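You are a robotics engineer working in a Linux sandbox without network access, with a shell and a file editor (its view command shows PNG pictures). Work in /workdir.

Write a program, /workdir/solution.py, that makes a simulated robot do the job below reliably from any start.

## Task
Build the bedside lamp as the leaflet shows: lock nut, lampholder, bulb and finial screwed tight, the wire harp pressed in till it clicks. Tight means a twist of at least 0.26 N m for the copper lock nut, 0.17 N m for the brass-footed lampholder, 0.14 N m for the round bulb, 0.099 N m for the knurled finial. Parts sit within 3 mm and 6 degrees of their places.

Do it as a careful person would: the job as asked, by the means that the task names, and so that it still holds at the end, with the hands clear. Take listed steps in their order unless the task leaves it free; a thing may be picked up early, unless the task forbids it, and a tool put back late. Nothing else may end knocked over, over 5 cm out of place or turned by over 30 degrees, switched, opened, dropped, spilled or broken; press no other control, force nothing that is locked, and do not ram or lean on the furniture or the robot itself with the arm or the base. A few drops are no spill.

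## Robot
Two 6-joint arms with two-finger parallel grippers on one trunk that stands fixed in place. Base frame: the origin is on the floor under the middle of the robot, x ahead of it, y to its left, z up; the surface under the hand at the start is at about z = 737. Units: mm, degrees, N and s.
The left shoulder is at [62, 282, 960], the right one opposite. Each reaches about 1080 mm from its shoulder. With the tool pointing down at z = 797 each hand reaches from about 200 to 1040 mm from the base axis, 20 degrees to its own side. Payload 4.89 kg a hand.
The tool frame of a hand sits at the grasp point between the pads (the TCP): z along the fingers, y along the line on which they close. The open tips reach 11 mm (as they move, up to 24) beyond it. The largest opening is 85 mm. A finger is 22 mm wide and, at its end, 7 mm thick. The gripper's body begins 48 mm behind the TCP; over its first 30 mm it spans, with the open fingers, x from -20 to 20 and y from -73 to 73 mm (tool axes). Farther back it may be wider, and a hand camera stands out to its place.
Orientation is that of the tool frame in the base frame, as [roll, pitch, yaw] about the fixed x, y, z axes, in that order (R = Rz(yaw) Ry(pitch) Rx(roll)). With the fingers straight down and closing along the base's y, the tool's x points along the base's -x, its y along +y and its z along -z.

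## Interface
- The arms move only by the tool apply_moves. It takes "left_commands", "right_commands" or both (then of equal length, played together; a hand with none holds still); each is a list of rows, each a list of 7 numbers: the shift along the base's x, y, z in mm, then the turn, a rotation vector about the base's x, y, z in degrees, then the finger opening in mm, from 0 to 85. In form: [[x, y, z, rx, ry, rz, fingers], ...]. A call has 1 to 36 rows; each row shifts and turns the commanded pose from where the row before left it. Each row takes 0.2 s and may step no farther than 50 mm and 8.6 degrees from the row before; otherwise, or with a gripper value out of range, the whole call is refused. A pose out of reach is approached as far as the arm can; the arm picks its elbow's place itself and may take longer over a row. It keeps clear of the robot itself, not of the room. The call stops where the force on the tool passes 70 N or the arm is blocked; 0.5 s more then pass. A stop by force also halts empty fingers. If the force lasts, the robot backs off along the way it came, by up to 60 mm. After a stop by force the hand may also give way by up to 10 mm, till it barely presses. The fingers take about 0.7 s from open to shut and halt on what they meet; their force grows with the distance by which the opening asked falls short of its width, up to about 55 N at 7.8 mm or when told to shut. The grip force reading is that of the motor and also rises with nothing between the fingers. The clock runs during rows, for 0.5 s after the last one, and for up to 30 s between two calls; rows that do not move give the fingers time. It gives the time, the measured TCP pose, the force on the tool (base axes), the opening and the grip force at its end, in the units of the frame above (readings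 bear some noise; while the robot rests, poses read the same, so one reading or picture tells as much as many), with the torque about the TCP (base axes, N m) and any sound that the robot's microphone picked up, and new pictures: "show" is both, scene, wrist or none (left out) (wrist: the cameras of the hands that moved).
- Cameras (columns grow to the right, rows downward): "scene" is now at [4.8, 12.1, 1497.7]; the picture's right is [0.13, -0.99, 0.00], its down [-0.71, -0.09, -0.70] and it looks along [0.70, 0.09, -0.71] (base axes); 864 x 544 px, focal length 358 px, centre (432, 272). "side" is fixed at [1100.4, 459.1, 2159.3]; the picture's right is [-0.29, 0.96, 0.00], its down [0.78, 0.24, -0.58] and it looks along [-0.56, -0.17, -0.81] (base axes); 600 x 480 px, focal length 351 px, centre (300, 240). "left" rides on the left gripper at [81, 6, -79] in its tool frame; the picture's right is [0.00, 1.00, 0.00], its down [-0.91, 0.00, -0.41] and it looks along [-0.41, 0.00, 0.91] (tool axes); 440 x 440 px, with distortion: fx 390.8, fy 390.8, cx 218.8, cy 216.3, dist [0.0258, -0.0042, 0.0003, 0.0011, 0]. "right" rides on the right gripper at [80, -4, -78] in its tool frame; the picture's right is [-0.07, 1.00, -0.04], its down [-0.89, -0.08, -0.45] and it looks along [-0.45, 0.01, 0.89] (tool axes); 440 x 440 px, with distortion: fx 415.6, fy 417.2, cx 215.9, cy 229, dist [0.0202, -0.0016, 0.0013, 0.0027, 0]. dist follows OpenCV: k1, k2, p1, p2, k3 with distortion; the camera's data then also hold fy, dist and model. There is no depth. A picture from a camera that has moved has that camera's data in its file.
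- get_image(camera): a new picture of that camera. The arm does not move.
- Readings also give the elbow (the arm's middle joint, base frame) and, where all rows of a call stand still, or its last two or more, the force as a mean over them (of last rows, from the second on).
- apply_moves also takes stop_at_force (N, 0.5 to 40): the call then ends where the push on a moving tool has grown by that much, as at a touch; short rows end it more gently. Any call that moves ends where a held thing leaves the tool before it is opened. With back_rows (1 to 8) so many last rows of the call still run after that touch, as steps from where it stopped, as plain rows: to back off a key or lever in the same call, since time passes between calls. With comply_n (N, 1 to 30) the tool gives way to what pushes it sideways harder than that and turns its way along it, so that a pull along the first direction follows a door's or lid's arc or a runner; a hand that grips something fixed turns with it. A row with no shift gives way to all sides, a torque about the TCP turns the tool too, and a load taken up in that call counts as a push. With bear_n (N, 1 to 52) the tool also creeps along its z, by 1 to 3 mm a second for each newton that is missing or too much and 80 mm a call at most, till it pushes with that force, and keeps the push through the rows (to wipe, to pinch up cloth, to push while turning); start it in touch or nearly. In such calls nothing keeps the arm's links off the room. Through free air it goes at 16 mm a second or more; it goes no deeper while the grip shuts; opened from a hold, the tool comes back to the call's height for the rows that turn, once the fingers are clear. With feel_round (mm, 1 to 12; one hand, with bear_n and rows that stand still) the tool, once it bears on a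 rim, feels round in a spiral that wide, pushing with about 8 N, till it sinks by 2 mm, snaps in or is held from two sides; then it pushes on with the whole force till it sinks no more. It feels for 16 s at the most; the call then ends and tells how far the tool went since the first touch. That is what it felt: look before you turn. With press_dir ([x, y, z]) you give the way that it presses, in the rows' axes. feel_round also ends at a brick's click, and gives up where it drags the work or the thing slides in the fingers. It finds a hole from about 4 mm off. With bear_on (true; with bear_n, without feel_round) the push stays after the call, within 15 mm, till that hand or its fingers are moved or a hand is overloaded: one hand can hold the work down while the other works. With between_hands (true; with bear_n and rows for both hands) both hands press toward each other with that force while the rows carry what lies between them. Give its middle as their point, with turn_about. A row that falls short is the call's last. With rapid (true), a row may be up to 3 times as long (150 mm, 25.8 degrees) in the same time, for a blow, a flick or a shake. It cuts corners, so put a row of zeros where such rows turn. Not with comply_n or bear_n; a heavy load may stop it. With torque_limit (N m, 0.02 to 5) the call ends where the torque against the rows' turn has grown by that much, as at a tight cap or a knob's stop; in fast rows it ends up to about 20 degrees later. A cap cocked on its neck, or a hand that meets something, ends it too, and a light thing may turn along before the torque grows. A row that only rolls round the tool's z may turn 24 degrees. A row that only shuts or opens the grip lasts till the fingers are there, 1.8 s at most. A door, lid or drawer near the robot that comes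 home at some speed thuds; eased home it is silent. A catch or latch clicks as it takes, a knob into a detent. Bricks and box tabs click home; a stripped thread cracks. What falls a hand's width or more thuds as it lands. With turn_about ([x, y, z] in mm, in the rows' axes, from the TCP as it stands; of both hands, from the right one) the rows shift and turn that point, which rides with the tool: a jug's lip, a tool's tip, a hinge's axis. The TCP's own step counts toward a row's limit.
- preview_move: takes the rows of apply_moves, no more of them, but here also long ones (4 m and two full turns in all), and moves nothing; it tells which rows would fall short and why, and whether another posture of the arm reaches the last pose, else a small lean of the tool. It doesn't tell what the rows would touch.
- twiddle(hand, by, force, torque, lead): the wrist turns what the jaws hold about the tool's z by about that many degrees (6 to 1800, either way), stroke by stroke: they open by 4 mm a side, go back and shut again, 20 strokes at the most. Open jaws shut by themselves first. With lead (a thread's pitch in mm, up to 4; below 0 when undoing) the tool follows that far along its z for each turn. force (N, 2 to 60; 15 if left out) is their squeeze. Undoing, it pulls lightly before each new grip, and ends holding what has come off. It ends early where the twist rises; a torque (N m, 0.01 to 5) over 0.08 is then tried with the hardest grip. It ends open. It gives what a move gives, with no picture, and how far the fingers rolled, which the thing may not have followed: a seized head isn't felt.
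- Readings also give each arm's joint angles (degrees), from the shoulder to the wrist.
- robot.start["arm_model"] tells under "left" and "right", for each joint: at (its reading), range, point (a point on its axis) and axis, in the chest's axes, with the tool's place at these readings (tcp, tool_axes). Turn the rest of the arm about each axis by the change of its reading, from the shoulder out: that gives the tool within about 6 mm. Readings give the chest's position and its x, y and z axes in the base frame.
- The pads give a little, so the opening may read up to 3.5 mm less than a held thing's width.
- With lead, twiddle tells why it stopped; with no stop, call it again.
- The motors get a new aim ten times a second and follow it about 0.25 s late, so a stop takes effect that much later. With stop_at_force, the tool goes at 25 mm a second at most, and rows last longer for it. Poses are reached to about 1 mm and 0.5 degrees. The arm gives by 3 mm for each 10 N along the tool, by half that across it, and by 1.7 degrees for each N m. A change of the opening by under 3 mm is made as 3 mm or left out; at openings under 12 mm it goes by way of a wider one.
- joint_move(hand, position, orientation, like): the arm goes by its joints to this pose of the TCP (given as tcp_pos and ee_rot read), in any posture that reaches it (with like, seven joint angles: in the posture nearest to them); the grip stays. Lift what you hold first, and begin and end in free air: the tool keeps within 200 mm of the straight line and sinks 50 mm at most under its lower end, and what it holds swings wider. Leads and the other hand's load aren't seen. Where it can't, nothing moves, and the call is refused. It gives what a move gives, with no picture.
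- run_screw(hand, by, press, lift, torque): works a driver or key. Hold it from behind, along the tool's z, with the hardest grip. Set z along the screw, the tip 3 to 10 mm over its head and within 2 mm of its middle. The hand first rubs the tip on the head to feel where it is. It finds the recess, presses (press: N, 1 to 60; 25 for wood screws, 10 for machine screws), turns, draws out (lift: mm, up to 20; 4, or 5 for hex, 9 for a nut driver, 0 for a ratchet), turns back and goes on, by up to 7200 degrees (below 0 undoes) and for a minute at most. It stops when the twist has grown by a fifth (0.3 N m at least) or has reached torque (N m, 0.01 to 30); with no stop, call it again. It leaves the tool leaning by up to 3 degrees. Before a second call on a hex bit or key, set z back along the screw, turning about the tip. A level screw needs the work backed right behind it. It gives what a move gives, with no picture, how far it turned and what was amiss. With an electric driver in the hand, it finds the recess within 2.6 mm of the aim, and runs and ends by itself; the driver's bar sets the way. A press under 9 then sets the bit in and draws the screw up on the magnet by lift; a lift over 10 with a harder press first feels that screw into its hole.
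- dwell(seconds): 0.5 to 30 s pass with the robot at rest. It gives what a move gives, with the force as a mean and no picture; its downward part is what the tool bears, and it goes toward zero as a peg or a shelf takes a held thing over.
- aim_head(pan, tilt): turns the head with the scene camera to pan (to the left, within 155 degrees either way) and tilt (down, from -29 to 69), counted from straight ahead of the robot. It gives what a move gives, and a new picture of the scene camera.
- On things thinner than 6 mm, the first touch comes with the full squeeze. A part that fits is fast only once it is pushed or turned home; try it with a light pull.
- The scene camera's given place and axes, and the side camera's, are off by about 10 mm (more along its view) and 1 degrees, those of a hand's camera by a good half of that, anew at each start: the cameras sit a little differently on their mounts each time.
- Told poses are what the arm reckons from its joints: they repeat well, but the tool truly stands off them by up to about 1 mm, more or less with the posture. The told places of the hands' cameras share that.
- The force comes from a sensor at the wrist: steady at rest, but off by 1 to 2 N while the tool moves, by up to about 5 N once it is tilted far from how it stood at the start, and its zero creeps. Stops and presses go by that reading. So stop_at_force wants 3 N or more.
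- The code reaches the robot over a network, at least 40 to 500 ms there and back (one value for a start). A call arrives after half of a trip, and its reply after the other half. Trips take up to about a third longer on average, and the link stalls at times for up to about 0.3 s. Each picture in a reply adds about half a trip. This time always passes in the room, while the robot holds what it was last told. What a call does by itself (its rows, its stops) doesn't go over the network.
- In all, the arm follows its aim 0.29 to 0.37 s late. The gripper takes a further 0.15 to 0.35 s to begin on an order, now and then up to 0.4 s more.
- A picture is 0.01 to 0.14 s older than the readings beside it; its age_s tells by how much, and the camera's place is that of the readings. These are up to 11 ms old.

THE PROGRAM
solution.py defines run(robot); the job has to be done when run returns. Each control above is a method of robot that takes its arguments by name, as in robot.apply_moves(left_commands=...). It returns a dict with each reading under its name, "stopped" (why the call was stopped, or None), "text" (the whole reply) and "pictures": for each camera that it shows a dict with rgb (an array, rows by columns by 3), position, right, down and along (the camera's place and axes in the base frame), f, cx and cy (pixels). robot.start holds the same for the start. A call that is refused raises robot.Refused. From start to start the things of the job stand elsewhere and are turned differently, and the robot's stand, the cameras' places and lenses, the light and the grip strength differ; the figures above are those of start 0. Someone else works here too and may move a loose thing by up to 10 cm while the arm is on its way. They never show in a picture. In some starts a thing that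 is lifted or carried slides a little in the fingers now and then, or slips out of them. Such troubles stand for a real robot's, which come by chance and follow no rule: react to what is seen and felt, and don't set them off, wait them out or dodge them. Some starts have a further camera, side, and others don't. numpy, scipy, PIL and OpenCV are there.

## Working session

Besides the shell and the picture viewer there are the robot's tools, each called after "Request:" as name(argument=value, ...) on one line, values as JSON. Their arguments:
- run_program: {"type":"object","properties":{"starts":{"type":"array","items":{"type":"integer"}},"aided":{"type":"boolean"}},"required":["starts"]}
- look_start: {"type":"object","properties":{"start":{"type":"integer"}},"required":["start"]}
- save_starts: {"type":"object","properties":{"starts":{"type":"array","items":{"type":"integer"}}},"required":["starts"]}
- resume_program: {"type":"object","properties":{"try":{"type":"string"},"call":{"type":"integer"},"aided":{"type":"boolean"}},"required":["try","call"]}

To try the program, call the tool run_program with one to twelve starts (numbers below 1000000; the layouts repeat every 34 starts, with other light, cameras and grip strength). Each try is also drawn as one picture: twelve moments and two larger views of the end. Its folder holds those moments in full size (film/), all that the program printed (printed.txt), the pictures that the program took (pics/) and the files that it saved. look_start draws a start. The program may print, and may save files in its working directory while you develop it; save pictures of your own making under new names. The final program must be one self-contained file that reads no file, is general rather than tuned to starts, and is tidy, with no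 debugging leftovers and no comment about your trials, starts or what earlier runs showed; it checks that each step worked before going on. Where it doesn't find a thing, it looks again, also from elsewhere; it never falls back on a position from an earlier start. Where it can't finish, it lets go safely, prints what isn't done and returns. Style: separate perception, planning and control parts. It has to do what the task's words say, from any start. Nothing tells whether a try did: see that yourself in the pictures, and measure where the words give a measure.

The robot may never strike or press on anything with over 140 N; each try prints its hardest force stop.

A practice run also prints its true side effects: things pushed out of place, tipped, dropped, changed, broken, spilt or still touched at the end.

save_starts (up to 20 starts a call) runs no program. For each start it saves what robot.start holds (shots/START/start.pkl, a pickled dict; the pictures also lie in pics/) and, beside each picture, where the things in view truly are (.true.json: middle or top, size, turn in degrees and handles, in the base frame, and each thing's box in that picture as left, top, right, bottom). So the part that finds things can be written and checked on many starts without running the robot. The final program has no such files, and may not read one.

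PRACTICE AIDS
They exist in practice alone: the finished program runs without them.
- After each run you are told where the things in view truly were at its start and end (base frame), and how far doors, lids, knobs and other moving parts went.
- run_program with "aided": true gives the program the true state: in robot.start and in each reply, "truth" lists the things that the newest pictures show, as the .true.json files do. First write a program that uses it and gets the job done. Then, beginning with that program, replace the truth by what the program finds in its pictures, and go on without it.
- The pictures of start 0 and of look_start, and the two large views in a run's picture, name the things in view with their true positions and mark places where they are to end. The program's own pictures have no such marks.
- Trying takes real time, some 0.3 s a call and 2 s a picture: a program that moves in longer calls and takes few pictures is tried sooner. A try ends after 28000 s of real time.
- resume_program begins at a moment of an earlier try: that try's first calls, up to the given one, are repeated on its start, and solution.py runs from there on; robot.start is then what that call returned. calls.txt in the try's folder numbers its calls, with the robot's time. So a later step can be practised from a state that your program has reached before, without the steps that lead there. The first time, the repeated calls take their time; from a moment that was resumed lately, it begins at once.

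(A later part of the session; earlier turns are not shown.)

```bash
cd /workdir; cat src/10_models.py
```

```text
# ======================================================================================
# Models: the parts
# ======================================================================================

GRAIN = 2.5  # spacing of the sample points on a shape

# How each material looks beside the grey mat: log(red / green), log(blue / green), log(brightness).
MATERIALS = {
    'brass': (0.18, -0.56, -0.2), 'maple': (0.12, -0.28, 0.05), 'walnut': (0.24, -0.18, -0.62),
    'copper': (0.42, -0.31, -0.25), 'teal': (-0.52, 0.08, -0.45), 'linen': (0.04, -0.1, 0.0),
    'beech': (0.2, -0.28, -0.05), 'white': (0.0, 0.01, 0.45), 'steel': (0.0, -0.01, 0.15),
    'black': (-0.01, 0.04, -0.95),
}
MATERIAL_NAMES = [*MATERIALS, 'hole']


def _shares(size):
    count = max(1, int(np.ceil(size / GRAIN)))
    return (np.arange(count) + 0.5) / count


def lathe(profile, material, pose=Pose(), sides=32, stretch=(1, 1, 1), rounded=False):
    """Edge and surface samples of a turned solid.

    The profile is a closed loop of (radius, height[, material from here on]) that runs out
    along the bottom, up the outside and back along the top; the closing piece is the bore.
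    A line shows where a material is named, and at corners that aren't rounded. An edge sample holds its
    place, its span, the normals of its two faces and whether it is a line; a surface sample its place,
    area vector and material.
    """
    ring = np.array([heading((k + 0.5) * 360 / sides) for k in range(sides)])
    grid = pose(np.array([(ring * v[0] + Z * v[1]) * stretch for v in profile]))
    above = np.roll(grid, -1, 0)
    beside, opposite = np.roll(grid, -1, 1), np.roll(above, -1, 1)
    areas = np.cross(opposite - grid, above - beside) / 2
    normals = unit(areas)
    paints = list(itertools.accumulate(profile, lambda last, v: v[2] if len(v) > 2 else last, initial=material))[1:]
    paints[-1] = 'hole'
    edges, skin = [], []
    bore = len(profile) - 1
    for i in range(len(profile)):
        rim = (beside[i], normals[min(i, bore - 1)], normals[max(i - 1, 0)], len(profile[i]) > 2 or i in (0, bore))
        rib = (above[i], normals[i], np.roll(normals[i], 1, 0), False)
        for end, first, second, seam in (rim, rib) if i < bore else (rim,):
            span = end - grid[i]
            sharp = (seam | ((first * second).sum(1) < 0.72)) & (i == 0 or not rounded)
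            shares = _shares(length(span).max())
            edges += [np.c_[grid[i] + s * span, span / len(shares), first, second, sharp] for s in shares if span.any()]
        across = max(length(beside[i] - grid[i]).max(), length(opposite[i] - above[i]).max())
        cells = list(itertools.product(_shares(length(above[i] - grid[i]).max()), _shares(across)))
        for a, b in cells if across else ():
            points = (1 - a) * ((1 - b) * grid[i] + b * beside[i]) + a * ((1 - b) * above[i] + b * opposite[i])
            skin.append(np.c_[points, areas[i] / len(cells), np.full(sides, MATERIAL_NAMES.index(paints[i]))])
    return np.vstack(edges), np.vstack(skin)


def tube(bore, radius, low, high, material, pose=Pose(), **options):
    return lathe([(bore, low), (radius, low), (radius, high), (bore, high)], material, pose, **options)


def box(low, high, material):
    half = (np.array(high) - low) / 2
    middle = Pose((half + low) * [1, 1, 0])
    return tube(0, 2 ** 0.5, low[2], high[2], material, middle, sides=4, stretch=(half[0], half[1], 1))


def wire(points, radius, material):
    points = np.array(points, float)
    pieces = []
        edges, skin = tube(0, radius, 0, length(b - a), material, Pose(a, swing(Z, b - a)), sides=10)
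        pieces.append((edges[abs(unit(edges[:, 3:6]) @ unit(b - a)) > 0.9], skin))
    return pieces


def arc(radius, centre, low, high, count=10):
    """Profile points of a sphere between two heights."""
    angles = np.linspace(*np.arcsin((np.array([low, high]) - centre) / radius), count)
    return [(round(radius * np.cos(a), 3), centre + radius * np.sin(a)) for a in angles]


class Shape:
    """Solids joined into one body, at the kit's nominal size."""

    def __init__(self, *solids):
        self.edges = np.vstack([edges for edges, _ in solids])
        self.skin = skin = np.vstack([skin for _, skin in solids])
        self.points = skin[:, :3]
        outside = length(skin[:, 3:6]) * (skin[:, 6] < len(MATERIALS))
        self.spots = skin[np.sort(np.random.default_rng(0).choice(len(skin), 400, p=outside / outside.sum()))]
        self.middle = (self.edges[:, :3].min(0) + self.edges[:, :3].max(0)) / 2
        self.height = self.edges[:, 2].max()
        self.reach = length(self.points - self.middle).max()

    def solid(self, pose=Pose()):
        """The shape as one solid of a larger body."""
        edges, skin = self.edges.copy(), self.skin.copy()
        for table, width in ((edges, 12), (skin, 6)):
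            table[:, :width] = (table[:, :width].reshape(-1, 3) @ pose.R.T).reshape(-1, width)
            table[:, :3] += pose.p
        return edges, skin


BORE = 5.45
FOOT_RADIUS, FOOT_HEIGHT, ROD_RADIUS, ROD_TOP = 62, 22, 4.9, 189.5
SADDLE_SEAT, SOCKET_X, SOCKET_TOP = 162, 36, 16
HARP_HUB, HARP_TOP = 124.5, 135
SHADE_HUB = 92
GLOBE_RADIUS, GLOBE_CENTRE, CAP_RADIUS, CAP_PITCH = 22.6, 47.8, 6.5, 2.8

FOOT = Shape(lathe([(0, 0), (FOOT_RADIUS, 0), (FOOT_RADIUS, 11), (48, 18), (25, FOOT_HEIGHT),
                    (ROD_RADIUS, FOOT_HEIGHT, 'brass'), (ROD_RADIUS, ROD_TOP), (0, ROD_TOP)], 'walnut', sides=48))
CUP = Shape(lathe([(BORE, 0), (27.9, 0), (27.9, 7.8), (19.3, 12), (BORE, 12)], 'brass'))
BARREL = Shape(lathe([(BORE, 0), (19, 0), (24, 7.4), (24, 20.6), (19, 28), (BORE, 28)], 'maple'))
RING = Shape(lathe([(BORE, 0), (14.4, 0), (14.4, 7.2), (13.7, 8), (BORE, 8)], 'brass'))
BALL = Shape(lathe([(BORE, 0), *arc(26.1, 22, 0, 44), (BORE, 44)], 'teal'))
CONE = Shape(lathe([(BORE, 0), (21, 0), (21, 8.7), (11.9, 26), (BORE, 26)], 'walnut'))
SLEEVE = Shape(tube(BORE, 10, 0, 14, 'black'))
NUT = Shape(tube(5.15, 11.4, 0, 10, 'copper'))
SADDLE = Shape(tube(BORE, 10.4, 0, 9, 'steel'), box((8, -6.3, 0), (42.2, 6.3, 2.8), 'steel'),
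               box((-42.2, -6.3, 0), (-8, 6.3, 2.8), 'steel'),
               *(tube(2.55, 6.3, 2.8, SOCKET_TOP, 'steel', Pose(X * x), sides=20) for x in (-SOCKET_X, SOCKET_X)))
HOLDER = Shape(lathe([(5.1, 0), (12.5, 0), (15.5, 4), (15.5, 9, 'white'), (15.5, 42), (7.5, 42)], 'brass'))
BULB = Shape(lathe([(0, 0), (3, 0), (CAP_RADIUS, 3.2), (CAP_RADIUS, 16.5), (8.9, 21), (8.9, 26.2, 'white'),
                    *arc(GLOBE_RADIUS, GLOBE_CENTRE, 30, 70, 13), (0, 70.4)], 'steel'))
FINIAL = Shape(lathe([(3.1, 0), (9, 0), (9, 8.5), (3.8, 12.3), (6.8, 16.8), (6.8, 19.8), (0, 27.7)], 'brass',
                     sides=20, rounded=True))
HARP_BOW = ((SOCKET_X, 0), (35.7, 26), (42, 64), (34.9, 97.7), (29.2, 104.9), (9, 119.3))
HARP = Shape(tube(0, 9, 115.3, HARP_HUB, 'brass', sides=20), tube(0, 2.8, HARP_HUB, HARP_TOP, 'brass', sides=12),
             *(piece for side in (-1, 1) for piece in wire([(side * x, 0, z) for x, z in HARP_BOW], 1.9, 'brass')))
BLOCK = Shape(box((-82, -18, 0), (82, 18, 31), 'beech'))
SHADE = Shape(lathe([(72, 0), (74, 0), (74, 5.5, 'linen'), (50, 89, 'teal'), (49.6, 96), (46.7, 96)], 'teal', sides=48),
              tube(3.65, 11, SHADE_HUB - 3, SHADE_HUB, 'brass', sides=20),
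              *(piece for yaw in (0, 120, 240)
                for piece in wire([heading(yaw) * r + Z * (SHADE_HUB - 1) for r in (11, 48)], 1.9, 'brass')))
HARP_IN_BLOCK = (-30.5, 0, 4)
LEAFLET_LENGTH = 350

# The work place, measured from the block that is screwed to it: x away from the robot, y to its left.
MAT = np.array([(-283, -123), (95, 525)])
OWN_BENCH = np.array([(-305, -290), (260, 580)])


def neighbours_height(x, y):
    """How high the things of the neighbouring work places may stand: a rack, and leaflets that lean back."""
    left, right = np.clip(1.75 * (x + 70), 0, 310) * (y > 598), np.clip(1.75 * (x - 60), 0, 310) * (y < -265)
    return np.maximum(left + right, 135 * (((y > 582) & (x < -90)) | (y > 620) | (y < -480)))


@dataclass(eq=False)
class Hold:
    """A round stretch of a part on which the pads can bear: its width and the ends of its axis."""
    width: float
    ends: np.ndarray
    cost: float = 0


def waist(width, low, high, x=0, cost=0):
    return Hold(width, np.array([(x, 0, low), (x, 0, high)]), cost)


@dataclass(eq=False)
class Kind:
    """A kind of part. Its own z is up on the finished lamp."""
    name: str
    shape: Shape
    holds: list = field(default_factory=lambda: [waist(0, 0, 0)])
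    squeeze: float = 85  # by how much less than its width the fingers are asked to close
    rests: tuple = (0,)  # tilts in which it is laid out
    fallen: tuple = ()  # further tilts in which it may come to rest
    period: int = 0  # turn about z after which it looks the same; 0 if round
    reversible: bool = False  # the same either way up
    rolls: tuple = ()  # if it is a sphere: the tilts worth trying
    stands: bool = True  # whether it can be stood up on the table
    perches: bool = False  # sits so loosely on its thread that it is started before it is let go
    most_lean: float = 100  # of the hand that sets it on the lamp
    contrast: float = 1  # how well its edges stand out from the mat


KINDS = {kind.name: kind for kind in (
    Kind('foot', FOOT, [waist(10, 172, 189)]),
    Kind('block', BLOCK, period=180),
    Kind('cup', CUP, [waist(54, 0, 7.6)], fallen=(90, 162, 180)),
    Kind('barrel', BARREL, [waist(46, 7.4, 20.6)], fallen=(90,), reversible=True),
    Kind('ring', RING, [waist(28.5, 0, 8)], fallen=(90,), reversible=True),
    Kind('ball', BALL, [waist(50, 18, 26)], fallen=(45, 90), reversible=True, rolls=(0, 30, 45, 60, 75, 90)),
    Kind('cone', CONE, [waist(40, 0, 8.7)], fallen=(90, 118, 180)),
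    Kind('sleeve', SLEEVE, [waist(19, 0, 14)], fallen=(90,), reversible=True, contrast=0.65),
    Kind('saddle', SADDLE, [waist(20, 0, 9), *(waist(12.6, 0, SOCKET_TOP, x, 40) for x in (-SOCKET_X, SOCKET_X))],
         fallen=(90, 180), period=180, contrast=0.55),
    Kind('nut', NUT, [waist(23, 0, 10)], fallen=(90,), reversible=True),
    Kind('lampholder', HOLDER, [waist(31, 20, 40)], rests=(90,), fallen=(0, 180), perches=True, most_lean=3),
    Kind('bulb', BULB, [waist(45, GLOBE_CENTRE - 4, GLOBE_CENTRE + 4)], squeeze=5, rests=(70, 107),
         rolls=(70, *range(113, 40, -6)), stands=False),
    Kind('harp', HARP, [waist(18, 115.3, HARP_HUB), waist(5.6, HARP_HUB, HARP_TOP, cost=25)], fallen=(86,), period=180,
         stands=False),
    Kind('shade', SHADE, [Hold(4, np.outer((19, 35), heading(yaw)) + Z * (SHADE_HUB - 1)) for yaw in (0, 120, 240)],
         period=120, most_lean=12),
    Kind('finial', FINIAL, [waist(17.8, 0, 8.5)], squeeze=5, rests=(100,), fallen=(0,), perches=True, most_lean=3,
         contrast=0.8),
)}


@dataclass
class Thread:
    pitch: float
    travel: float  # from where the part rests when it is set on, down to its seat
    tight: float  # the twist that the task asks for
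    nudge: float = 1.5  # the step of the last turns
    lean: float = 1.5  # how far the hand's aim is lowered during them


@dataclass
class Step:
    """One panel of the leaflet. Heights are those of the part's underside over the table."""
    kind: Kind
    seat: float
    entry: float = ROD_TOP  # where it first meets what it goes on
    thread: Thread = None

    @property
    def landing(self):
        return self.seat + (self.thread.travel if self.thread else 0)


STEPS = [Step(KINDS[name], *rest) for name, *rest in (
    ('cup', 22), ('barrel', 34), ('ring', 62), ('ball', 70), ('ring', 114), ('cone', 122), ('sleeve', 148),
    ('saddle', SADDLE_SEAT),
    ('nut', 171, ROD_TOP, Thread(1.0, 7.2, 0.26, nudge=3.5, lean=6)),
    ('lampholder', 182.8, ROD_TOP, Thread(1.0, 4.4, 0.17)),
    ('bulb', 206.6, 225, Thread(CAP_PITCH, 7.8, 0.14)),
    ('harp', 165.4, SADDLE_SEAT + SOCKET_TOP),
    ('shade', 202.4, 213),
    ('finial', 293.4, 300.5, Thread(1.0, 6.5, 0.099)),
)]


class Thing:
    """A part of some kind, at a pose and a scale."""

    def __init__(self, kind, pose, scale):
        self.kind, self.shape, self.pose, self.scale = kind, kind.shape, pose, scale
        self.middle = self.place(self.shape.middle)
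        self.handle = self.place(kind.holds[0].ends.mean(0))
        self.reach = self.shape.reach * scale

    def place(self, points):
        return self.pose(np.asarray(points) * self.scale)

    @cached_property
    def points(self):
        return self.place(self.shape.points)

    @cached_property
    def footprint(self):
        return cv2.convexHull(self.points[:, :2].astype('f'))

    @property
    def tilt(self):
        return angle_between(self.pose.axis, Z)

    @property
    def lying(self):
        return abs(self.pose.axis[2]) < 0.95

    @property
    def rolled(self):
        """Whether it is a sphere with its cap or bore to the side, so that little shows how it is turned."""
        return bool(self.kind.rolls) and self.lying

    def at(self, pose):
        return Thing(self.kind, pose, self.scale)

    def resting(self, spot):
        """The thing with its middle over the spot and its lowest point at the spot's height."""
        low = self.place(self.shape.edges[:, :3])[:, 2].min()
        return self.at(self.pose.shifted(spot - np.r_[self.middle[:2], low]))

    def flipped(self):
        return self.at(self.pose.turned(turn(self.pose.R[:, 0] * 180), self.middle))


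# ======================================================================================
# Models: the robot
# ======================================================================================

SIDES = {'left': 1, 'right': -1}
WIDE_OPEN = 85
PAD_HALF, PAD_LENGTH, PAD_THICK = 11, 37, 7
ARM_BASE = np.array([60.0, 420.0, 960.0])  # of the left arm; the right one is its mirror image
UPPER_ARM, FOREARM, WRIST_SIDE, WRIST_LINK, HAND_LENGTH = 425, 392, 134, 100, 242
JOINT_RANGE = np.array([(-60, 80), (-40, 105), (14, 150), (20, 215), (22, 142), (-172, 172)])  # as far as used
HAND_SPHERES = np.array([(0, 0, -5, 45), (0, 0, -60, 72), (0, 0, -110, 62), (0, 0, -180, 52), (82, 0, -95, 34)])
HAND_CAMERA = np.array([80, 0, -77])
HAND_GAZE = np.array([-0.37, 0, 0.93])  # the middle of what the camera sees beside the fingers
LINK_RADIUS = 50


def fingertip(opening):
    """How far beyond the tool's centre point the fingers reach."""
    return -33 + np.sqrt(57 ** 2 - (opening / 2 - 6) ** 2)


def finger_boxes(opening):
    """Opposite corners of the pads, of their backs and of the last joints."""
    tip, half = fingertip(opening), opening / 2
    return [((-x, side * half, tip - far), (x, side * (half + thick), tip - near))
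            for x, thick, near, far in ((PAD_HALF, PAD_THICK, 0, PAD_LENGTH), (PAD_HALF, 14, 7, 45), (19, 30, 40, 55))
            for side in (-1, 1)]


def box_points(boxes, spacing):
    """Points on the faces of boxes."""
    points = []
    for corners in boxes:
        lines = [np.linspace(a, b, int(abs(b - a) / spacing) + 2) for a, b in zip(*corners)]
        grid = np.stack(np.meshgrid(*lines), -1).reshape(-1, 3)
        points.append(grid[((grid == corners[0]) | (grid == corners[1])).any(1)])
    return np.vstack(points)


HAND_POINTS = np.vstack([
    [38 * heading(yaw) - Z * back for yaw in range(0, 360, 12) for back in range(96, 225, 9)],  # the body
    box_points([((-20, -26, -62), (20, 26, -48)), ((-20, -38, -78), (20, 38, -62)),
                ((-31, -42, -100), (31, 42, -78)),  # the palm
                ((-58, -20, -120), (-30, 20, -81)), ((36, -12, -140), (80, 12, -108)),  # the plug and the bracket
                ((64, -21, -112), (88, 21, -74)), ((80, -21, -112), (101, 21, -80))], 9)])  # the camera


@lru_cache(maxsize=None)
def finger_points(opening):
    """Points on the fingers and on the outer links that drive them."""
    boxes, tip = finger_boxes(opening), fingertip(opening)
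    crank = np.radians(33) - np.arcsin((opening / 2 - 6) / 57)
    knuckle = (37 + 32 * np.cos(crank), -82 + 32 * np.sin(crank))
    links = np.vstack([np.linspace((opening / 2 + 31, tip - 47), knuckle, 8), np.linspace(knuckle, (42, -98), 5)])
    return np.vstack([box_points(boxes[:4], 4), box_points(boxes[4:], 7),
                      [(x, side * y, z) for y, z in links for side in (-1, 1) for x in (-14, -7, 0, 7, 14)]])


@dataclass
class Posture:
    joints: np.ndarray
    links: np.ndarray  # centres of the spheres that hold the forearm and the wrist
    tool: Pose

    @property
    def spheres(self):
        return np.vstack([np.c_[self.links, np.full(len(self.links), LINK_RADIUS)],
                          np.c_[self.tool(HAND_SPHERES[:, :3]), HAND_SPHERES[:, 3]]])


def shoulder(hand):
    return ARM_BASE * [1, SIDES[hand], 1]


def posture(hand, tool, slack=0):
    """The arm's elbow-up posture for a tool pose, or None if that is out of the joints' range."""
    mirror = np.array([1, SIDES[hand], 1])
    z, x = tool.axis * mirror, tool.R[:, 0] * mirror
    wrist = tool.p * mirror - HAND_LENGTH * z - ARM_BASE
    swivel = bearing(wrist) + np.degrees(np.arcsin(min(WRIST_SIDE / length(wrist[:2]), 1)))
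    out, side = heading(swivel), heading(swivel + 90)
    pitch = np.arctan2(-z[2], z @ out)
    link = np.sin(pitch) * out + np.cos(pitch) * Z
    ahead, up = (wrist - WRIST_LINK * link) @ out, wrist[2] - WRIST_LINK * link[2]
    bend = np.arccos(np.clip((ahead ** 2 + up ** 2 - UPPER_ARM ** 2 - FOREARM ** 2) / (2 * UPPER_ARM * FOREARM), -1, 1))
    lift = np.arctan2(ahead, up) - np.arctan2(FOREARM * np.sin(bend), UPPER_ARM + FOREARM * np.cos(bend))
    roll = np.arctan2(np.linalg.det([link, x, z]), -link @ x)
    joints = np.r_[-swivel, np.degrees([lift, bend, lift + bend + np.pi / 2 - pitch, np.arccos(-z @ side), roll])]
    if (joints < JOINT_RANGE[:, 0] - slack).any() or (joints > JOINT_RANGE[:, 1] + slack).any():
        return None
    elbow, end = UPPER_ARM * (np.sin(lift) * out + np.cos(lift) * Z), ahead * out + up * Z
    links = [end + (elbow - end) * share for share in (1, 0.8, 0.6, 0.4, 0.2, 0)]
    links += [end - side * WRIST_SIDE / 2, wrist - 115 * link, wrist - 50 * link, wrist - 15 * z]
    return Posture(joints, (np.array(links) + ARM_BASE) * mirror, tool)
```

```bash
cd /workdir; sed -n 1,430p src/20_perception.py
```

```text
# ======================================================================================
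# Perception
# ======================================================================================

LIKELY, SURE = 0.14, 0.42  # scores from which a find counts at all, and from which it needs no second look
CONFIRMED = 0.26  # the score wanted of a close look
BACKED, WELL_BACKED = 0.18, 0.3  # the backing wanted of a thing that is known to be near, and of one that may be missing
COMPASS = np.array([heading(yaw)[:2] for yaw in range(0, 180, 15)])
APPARENT_SCALE = 0.995  # blurred edges make a part look this much smaller than it is


class Camera:
    """What has been learnt about one hand camera: its mounting error and its colour cast."""

    def __init__(self):
        self.mount = Pose()
        self.grey = np.log([90.0, 90.0, 90.0])


class View:
    """One picture of a hand camera, with the maps that models are compared with."""

    DARK = 8.0  # grey levels added before ratios are taken, so that noise in the dark counts little

    def __init__(self, picture, camera, tool, opening, load=None):
        self.camera, self.tool = camera, tool
        self.rgb = np.ascontiguousarray(picture['rgb'])
        self.size = np.array(self.rgb.shape[1::-1])
        self.told = Pose(picture['position'], Rotation.from_matrix(
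            np.c_[picture['right'], picture['down'], picture['along']]).as_matrix())
        self.focal = np.array([picture['f'], picture.get('fy', picture['f'])])
        self.centre = np.array([picture['cx'], picture['cy']])
        self.distortion = np.array(picture.get('dist', np.zeros(5)), float)
        self.slopes = self._slopes()
        self.clear = self._beside_fingers(opening)
        self.covers = [Cover(load, self)] if load else []

    @property
    def pose(self):
        return self.told @ self.camera.mount

    @property
    def colour(self):
        return np.log(cv2.GaussianBlur(self.rgb.astype('f'), (0, 0), 1.0) + self.DARK)

    def from_tool(self):
        """The same view in the frame of its hand, for a look at what that carries."""
        view = copy.copy(self)
        view.told, view.tool, view.covers = self.tool.inverse @ self.told, Pose(), []
        return view

    def _slopes(self):
        """Slopes along both picture axes of brightness and two hues, in units of a faint edge."""
        smooth = cv2.GaussianBlur(self.rgb.astype('f'), (0, 0), 0.7)
        bands = smooth @ np.array([[0.33, 0.7, -0.4], [0.34, -0.7, -0.4], [0.33, 0.0, 0.8]], 'f')
        slopes = [cv2.Sobel(bands, -1, *order, scale=1 / 8) for order in ((1, 0), (0, 1))]
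        noise = np.percentile(abs(slopes[0][::3, ::3]), 35, axis=(0, 1)).astype('f') / 0.45
        level = cv2.GaussianBlur(bands[..., 0], (0, 0), 3)[..., None]
        faint = np.hypot(3.5 * noise, 0.018 * (level + self.DARK))
        return [slope / faint for slope in slopes]

    @cached_property
    def tones(self):
        """A map of the hues beside the mat's, with the brightness counted from that of the surroundings."""
        tones = hues(self.colour - self.camera.grey).astype('f')
        coarse = np.where(self.clear > 0, tones[..., 2], np.median(tones[self.clear > 0, 2]))[4::8, 4::8]
        light = cv2.resize(median_filter(coarse, 17), tuple(self.size))
        tones[..., 2] -= 0.8 * np.clip(light, -1.3, 0.2)
        return tones

    def _beside_fingers(self, opening):
        clear = np.ones(self.rgb.shape[:2], np.uint8)
        for corners in finger_boxes(opening):
            pixels, _ = self.project(self.tool(list(itertools.product(*zip(*corners)))))
            cv2.fillConvexPoly(clear, cv2.convexHull(pixels.astype(np.int32)), 0)
        return clear

    def project(self, points):
        """Pixels and depths of points."""
        pose = self.pose
        local = (points - pose.p) @ pose.R
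        x, y = (local[:, :2] / np.maximum(local[:, 2:], 5)).T
        k1, k2, p1, p2, k3 = self.distortion
        r2 = np.minimum(x * x + y * y, 1.2)
        gain = 1 + r2 * (k1 + r2 * (k2 + r2 * k3)) + 2 * np.clip(p1 * y + p2 * x, -0.01, 0.01)
        return np.c_[x * gain + p2 * r2, y * gain + p1 * r2] * self.focal + self.centre, local[:, 2]

    def rays(self, pixels):
        """Directions of pixels in the camera's own axes."""
        matrix = np.array([[self.focal[0], 0, self.centre[0]], [0, self.focal[1], self.centre[1]], [0, 0, 1]])
        flat = cv2.undistortPoints(np.asarray(pixels, float).reshape(-1, 1, 2), matrix, self.distortion)[:, 0]
        return np.c_[flat, np.ones(len(flat))]

    def on_level(self, pixels, height):
        """Where the pixels' rays come down to a height."""
        pose = self.pose
        rays = self.rays(pixels) @ pose.R.T
        return pose.p + rays * ((height - pose.p[2]) / np.minimum(rays[:, 2:], -0.05))

    def shows(self, pixels):
        inside = ((pixels > 2) & (pixels < self.size - 3)).all(1)
        u, v = (pixels * inside[:, None]).astype(int).T
        return inside & (self.clear[v, u] > 0)

    def frames(self, thing):
        """Whether some of the thing may lie within the picture."""
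        pixels, depth = self.project(thing.middle[None])
        margin = 0.7 * thing.reach * self.focal / max(depth[0], 20)
        return depth[0] > 20 and (abs(pixels[0] - self.size / 2) < self.size / 2 + margin).all()


def sample(image, pixels):
    grid = pixels.astype('f').reshape(len(pixels), -1, 2)
    values = cv2.remap(image, grid, None, cv2.INTER_LINEAR, borderMode=cv2.BORDER_REPLICATE)
    return values.reshape(*pixels.shape[:-1], -1)


class Cover:
    """A coarse depth picture of one thing, which tells what the thing hides in a view."""

    def __init__(self, thing, view):
        pixels, depth = view.project(thing.points)
        self.cell = max(1.0, 1.2 * GRAIN * view.focal[0] / max(np.percentile(depth, 10), 40))
        self.limits = np.clip([pixels.min(0), pixels.max(0)], 0, view.size) + np.array([[-2], [2]]) * self.cell
        size = self._cells(self.limits[1:])
        nearest = np.full((size[0][0] + 1, size[1][0] + 1), 1e6, 'f')
        np.minimum.at(nearest, self._cells(pixels[depth > 5]), depth[depth > 5].astype('f'))
        self.nearest = nearest
        self.inner = cv2.dilate(nearest, np.ones((3, 3)))

    def _cells(self, pixels):
        return tuple(((np.clip(pixels, *self.limits) - self.limits[0]) / self.cell).astype(int).T)

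    def hides(self, pixels, depth, own=False):
        return depth > (self.inner if own else self.nearest)[self._cells(pixels)] + (1.5 if own else 5)


def in_sight(thing, view, points, covers):
    """Pixels of points of the thing, and which of them nothing hides."""
    pixels, depth = view.project(points)
    seen = view.shows(pixels) & (depth > 20) & ~Cover(thing, view).hides(pixels, depth, own=True)
    for cover in covers:
        seen &= ~cover.hides(pixels, depth)
    return pixels, seen


def facing_edges(thing, view):
    """The edge samples of the thing's shape that are its contour, or creases turned to the camera."""
    edges = thing.shape.edges
    sight = thing.pose.inverse(view.pose.p) / thing.scale - edges[:, :3]
    one, other = (np.einsum('ij,ij->i', edges[:, k:k + 3], sight) > 0 for k in (6, 9))
    return edges[(one != other) | (one & (edges[:, 12] > 0))]


def facing_skin(thing, view):
    """Spots on the thing that are turned to the camera, their apparent sizes and their materials."""
    spots = thing.shape.spots
    points = thing.place(spots[:, :3])
    facing = (unit(spots[:, 3:6]) @ thing.pose.R.T * unit(view.pose.p - points)).sum(1)
    return points[facing > 0.3], facing[facing > 0.3], spots[facing > 0.3, 6].astype(int)


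class Outline:
    """The edges that a thing would show in a view."""

    def __init__(self, thing, view, covers=()):
        edges = facing_edges(thing, view)
        self.edges = edges[in_sight(thing, view, thing.place(edges[:, :3]), covers)[1]]
        self.view = view
        self.follow(thing)

    def follow(self, thing):
        self.points = thing.place(self.edges[:, :3])
        self.pixels, self.depth = self.view.project(self.points)
        along = self.view.project(thing.place(self.edges[:, :3] + self.edges[:, 3:6]))[0] - self.pixels
        self.weights = length(along)
        self.normals = unit(along)[:, ::-1] * [1, -1]

    def on_sphere(self, thing):
        """Which samples are the contour of a sphere, which stays as it is when the sphere turns."""
        near = length(self.points - thing.handle) < thing.kind.holds[0].width / 2 + 2
        return near & (self.edges[:, 12] == 0) & bool(thing.kind.rolls)

    def slopes(self, offsets):
        """Squared slope of the picture across and along each edge, at offsets across it."""
        pixels = self.pixels[:, None] + self.normals[:, None] * offsets[:, None]
        su, sv = (sample(slope, pixels) for slope in self.view.slopes)
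        nu, nv = self.normals.T[..., None, None]
        return ((su * nu + sv * nv) ** 2).sum(2), ((sv * nu - su * nv) ** 2).sum(2)

    def support(self):
        """For each edge sample, how clearly the picture shows an edge there (-1 to 1)."""
        across, along = self.slopes(np.zeros(1))
        return ((across - 2 * along) / (across + 2 * along + 1))[:, 0]

    def weakest_support(self):
        """The support in the direction in which it is least, so that one straight line in the picture earns none."""
        weights = self.weights * (COMPASS @ self.normals.T) ** 2 + 1e-9
        return (weights @ self.support() / weights.sum(1)).min()

    def gaps(self, reach):
        """Offsets in pixels to the most fitting edges of the picture, and how far to trust each."""
        offsets = np.arange(-reach - 1, reach + 1.1, 0.5)
        across, along = self.slopes(offsets)
        strength = np.sqrt(across)
        left, middle, right = strength[:, :-2], strength[:, 1:-1], strength[:, 2:]
        clarity = np.maximum((across - 3 * along) / (across + 3 * along + 2), 0)[:, 1:-1]
        merit = clarity * ((middle >= left) & (middle > right)) * np.exp(-0.5 * (offsets[1:-1] / reach) ** 2)
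        best = (np.arange(len(merit)), merit.argmax(1))
        bend = np.maximum(2 * middle[best] - left[best] - right[best], 1e-6)
        return offsets[1:-1][best[1]] + np.clip(0.25 * (right[best] - left[best]) / bend, -0.3, 0.3), merit[best]

    def pull(self):
        """Pixels that each sample moves across its edge for a millimetre along each base axis."""
        pose = self.view.pose
        slant = (self.normals * (self.pixels - self.view.centre)).sum(1)
        return np.c_[self.normals * self.view.focal, -slant] / self.depth[:, None] @ pose.R.T


def extent(outlines):
    return sum(outline.weights.sum() for outline in outlines)


@dataclass
class Freedom:
    """How far a fit may be expected to move a thing: mm along and degrees about three axes."""
    shift: tuple
    turn: tuple = (0, 0, 0)
    scale: float = 0.0
    axes: np.ndarray = field(default_factory=lambda: np.eye(3))
    pivot: np.ndarray = None


class Sight:
    """Views together with the known things that may hide something in them."""

    def __init__(self, views, others=()):
        self.views, self.others, self._covers = list(views), list(others), {}

    def of(self, thing):
        """The views that may show the thing, each with the covers that may lie before it."""
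        for view in self.views:
            if view.frames(thing):
                eye = view.pose.p
                ray = unit(thing.middle - eye)
                before = [other for other in self.others
                          if length(np.cross(other.middle - eye, ray)) < other.reach + thing.reach]
                for other in before:
                    if (view, other) not in self._covers:
                        self._covers[view, other] = Cover(other, view)
                yield view, view.covers + [self._covers[view, other] for other in before]

    def fit(self, thing, freedom, reaches=(4, 2.5, 1.5)):
        """The thing moved so that its outline lies on the edges of the pictures."""
        spread = np.r_[freedom.shift, np.radians(freedom.turn), freedom.scale]
        pivot = thing.middle if freedom.pivot is None else freedom.pivot
        moved = np.zeros(7)
        for reach in reaches:
            outlines = self.outlines(thing)
            for _ in range(2 if outlines else 0):
                rows = []
                for outline in outlines:
                    outline.follow(thing)
                    gaps, trust = outline.gaps(reach)
                    pull = outline.pull()
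                    levers = np.where(outline.on_sphere(thing)[:, None], thing.handle, outline.points) - pivot
                    rows.append(np.c_[pull @ freedom.axes, np.cross(levers, pull) @ freedom.axes,
                                      ((outline.points - thing.pose.p) * pull).sum(1), gaps, trust * outline.weights])
                rows = np.vstack(rows)
                step = robust_step(rows[:, :7] * spread, rows[:, 7], rows[:, 8] / 8, reach / 2.5, moved)
                moved += step
                step = step * spread
                shift = freedom.axes @ step[:3]
                pose = thing.pose.turned(turn(freedom.axes @ np.degrees(step[3:6])), pivot).shifted(shift)
                thing, pivot = Thing(thing.kind, pose, thing.scale * (1 + step[6])), pivot + shift
        return thing

    def evidence(self, thing):
        """For each view: how much of the thing is in sight, how well edges agree, how well colours agree."""
        rows = []
        for view, covers in self.of(thing):
            outline = Outline(thing, view, covers)
            points, areas, paints = facing_skin(thing, view)
            pixels, seen = in_sight(thing, view, points, covers)
            if len(outline.points) > 5 and seen.sum() > 3:
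                colours = agreement(sample(view.tones, pixels[seen]), paints[seen])
                rows.append(((areas[seen].sum() / areas.sum()) ** 2, outline.weakest_support(),
                             np.average(colours, weights=areas[seen])))
        return np.array(rows).reshape(-1, 3)

    def hue(self, thing):
        """How well the colours agree on as much of the thing as is in sight, up to 1."""
        shares, _, colours = self.evidence(thing).T
        return shares @ colours / (shares.sum() + 1e-9)

    def outlines(self, thing):
        outlines = [Outline(thing, view, covers) for view, covers in self.of(thing)]
        return [outline for outline in outlines if len(outline.points) > 5]

    def backing(self, thing, expected=0):
        """How well the pictures bear out the thing's outline, up to 1: what is in sight, or so many pixels at least."""
        outlines = self.outlines(thing)
        return sum(o.weights @ o.support() for o in outlines) / (max(extent(outlines), expected) + 30)

    def detail(self, thing):
        """The evidence for a sphere's cap or bore: above 0 if their edges show, below if they should but don't."""
        return sum((o.weights * ~o.on_sphere(thing)) @ (o.support() - 0.05) for o in self.outlines(thing)) / 100

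    def ribbing(self, bulb):
        """The like evidence for the ribs of the thread on the bulb's cap, in the views that can resolve them."""
        heights, total = np.linspace(2.5, 16.5, 30, endpoint=False), 0
        for view, covers in self.of(bulb):
            facing = bearing(bulb.pose.inverse(view.pose.p))
            lines = np.array([CAP_RADIUS * heading(facing + yaw) + np.outer(heights, Z) for yaw in range(-45, 46, 15)])
            pixels, seen = in_sight(bulb, view, bulb.place(lines.reshape(-1, 3)), covers)
            pixels, seen = pixels.reshape(len(lines), -1, 2), seen.reshape(len(lines), -1)
            span = pixels[:, -1:] - pixels[:, :1]
            slopes = sum(sample(slope, pixels)[..., 0] * unit(span)[..., k] for k, slope in enumerate(view.slopes))
            slopes *= seen / np.hypot(slopes, 1.5)
            waves = 2 * abs(slopes @ np.exp(2j * np.pi * heights / CAP_PITCH)) ** 2 / np.maximum(seen.sum(1), 18)
            regularity = waves.sum() / ((slopes ** 2).sum() + 0.03 * seen.sum() + 1e-9)
            total += seen.mean() * np.clip((length(span).mean() - 18) / 10, 0, 1) * (regularity - 0.1)
        return total

    def track(self, thing, freedom, good=0.4, tries=10):
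        """Like fit, but also from other starts within the freedom until a fit is good; with its backing.

        A fit gains nothing by turning faint edges out of sight.
        """
        expected = extent(self.outlines(thing))
        fitted = self.fit(thing, freedom)
        merit, best = self.backing(fitted, expected) + 0.02, fitted
        chance = np.random.default_rng(0).normal(size=(tries, 6)) * np.r_[freedom.shift, freedom.turn]
        for jump in [np.zeros(6), *chance]:
            pivot = thing.middle if freedom.pivot is None else freedom.pivot
            start = thing.pose.turned(turn(freedom.axes @ jump[3:]), pivot).shifted(freedom.axes @ jump[:3])
            fitted = self.fit(thing.at(start), freedom, (12, 6, 3, 1.5))
            merit, best = max((merit, best), (self.backing(fitted, expected), fitted), key=first)
            if merit > good:
                break
        return self.backing(best), best

    def score(self, thing):
        """How sure it is that the thing is there, from 0 to about 0.9."""
        shares, edges, colours = self.evidence(thing).T
        return shares @ (np.maximum(edges, 0) * (0.25 + 0.75 * colours)) / (shares.sum() + 0.15) / thing.kind.contrast


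def robust_step(slopes, gaps, weights, tolerance, moved):
    """Least squares that discounts stray gaps, with a unit prior on the sum of all steps."""
    step = np.zeros(slopes.shape[1])
    for width in (3 * tolerance, 1.5 * tolerance, tolerance, tolerance):
        weighted = slopes.T * (weights / (1 + ((gaps - slopes @ step) / width) ** 2) ** 2)
        step = np.linalg.solve(weighted @ slopes + np.eye(len(step)), weighted @ gaps - moved)
    return step


def calibrate(camera, views):
    """Finds the camera's mounting error from spots seen in several views; returns the spots in space."""
    sift = cv2.SIFT_create(900, contrastThreshold=0.015)
    spots = []
    for view in views:
        grey = cv2.cvtColor(view.rgb, cv2.COLOR_RGB2GRAY)
        grey = cv2.convertScaleAbs(grey, alpha=200 / max(np.percentile(grey, 99), 20))
        keys, marks = sift.detectAndCompute(grey, cv2.erode(view.clear, np.ones((25, 25))))
        if len(keys) > 8:
            spots.append((view.told, view.rays(np.array([key.pt for key in keys]) - 0.25), marks))
    pairs = [(i, j, spots[i][1][best.queryIdx], spots[j][1][best.trainIdx])
             for i, j in itertools.combinations(range(len(spots)), 2) if length(spots[i][0].p - spots[j][0].p) > 30
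             for best, second in cv2.BFMatcher().knnMatch(spots[i][2], spots[j][2], k=2)
             if best.distance < 0.72 * second.distance]
    if len(pairs) < 40:
        return np.zeros((0, 3))
    first, second, rays_a, rays_b = map(np.array, zip(*pairs))
    axes, places = np.array([s[0].R for s in spots]), np.array([s[0].p for s in spots])

    def crossing(error):
        """By how many pixels each pair of rays misses, where it crosses and how far ahead."""
        R, p = axes @ turn(error[3:]), places + axes @ error[:3]
        a, b = np.einsum('nij,nj->ni', R[first], rays_a), np.einsum('nij,nj->ni', R[second], rays_b)
        normal, base = np.cross(a, b), p[second] - p[first]
        size = length(normal) + 1e-9
        ta, tb = ((np.cross(base, ray) * normal).sum(1) / size ** 2 for ray in (b, a))
        miss = (base * normal).sum(1) / size / np.hypot(ta, tb) * views[0].focal[0]
        return miss, p[first] + a * ta[:, None], np.minimum(ta, tb)

    error = np.zeros(6)
    miss, _, ahead = crossing(error)
    likely = (abs(miss) < 25) & (ahead > 80)
    for tolerance in (4, 1.2, 0.4):
        error = least_squares(lambda e: np.r_[crossing(e)[0][likely], e / [20, 20, 25, 2, 2, 2]],
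                              error, loss='cauchy', f_scale=tolerance).x
    camera.mount = Pose(error[:3], turn(error[3:]))
    miss, points, ahead = crossing(error)
    return points[(abs(miss) < 0.6) & (ahead > 80)]


def hues(colour):
    """Log colours as log(red/green), log(blue/green) and log brightness."""
    return colour @ np.array([[1, 0, 0.33], [-1, -1, 0.5], [0, 1, 0.17]], 'f')


def balance(camera, views):
    """Takes the commonest near-neutral colour in the views, the mat's, for the camera's grey."""
    colours = np.vstack([cv2.blur(view.colour, (5, 5))[::6, ::6][view.clear[::6, ::6] > 0] for view in views])
    tints = hues(colours)[:, :2]
    near = cdist(tints[::len(tints) // 200], tints) < 0.04
    votes = near.sum(1) * np.exp(-(length(tints[::len(tints) // 200]) / 0.4) ** 2)
    camera.grey = np.median(colours[near[votes.argmax()]], axis=0)


def agreement(seen, paints):
    """How well hues agree with materials, from 0 to 1. Gloss and shade change a tint's strength most."""
    wanted = np.array(list(MATERIALS.values()), 'f')[paints]
    off = seen - wanted
    strength = length(wanted[..., :2])
    paler = (off[..., :2] * wanted[..., :2]).sum(-1) / strength
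    other = (off[..., :2] ** 2).sum(-1) - paler ** 2
    distance = paler ** 2 / (0.045 ** 2 + (0.3 * strength) ** 2) + other / (0.03 + 0.05 * strength) ** 2
    return np.exp(-(distance + (off[..., 2] / 0.45) ** 2) / 16)


def resting_axes(kind, tilts):
    """The orientations to try for a kind that rests at these tilts."""
    for tilt in tilts:
        period = (kind.period or 1) if tilt in (0, 180) else 360
        step = np.clip(450 / kind.shape.reach, 6, 30) * (2 if kind.rolls else 1)
        for yaw in np.arange(0, period, step):
```

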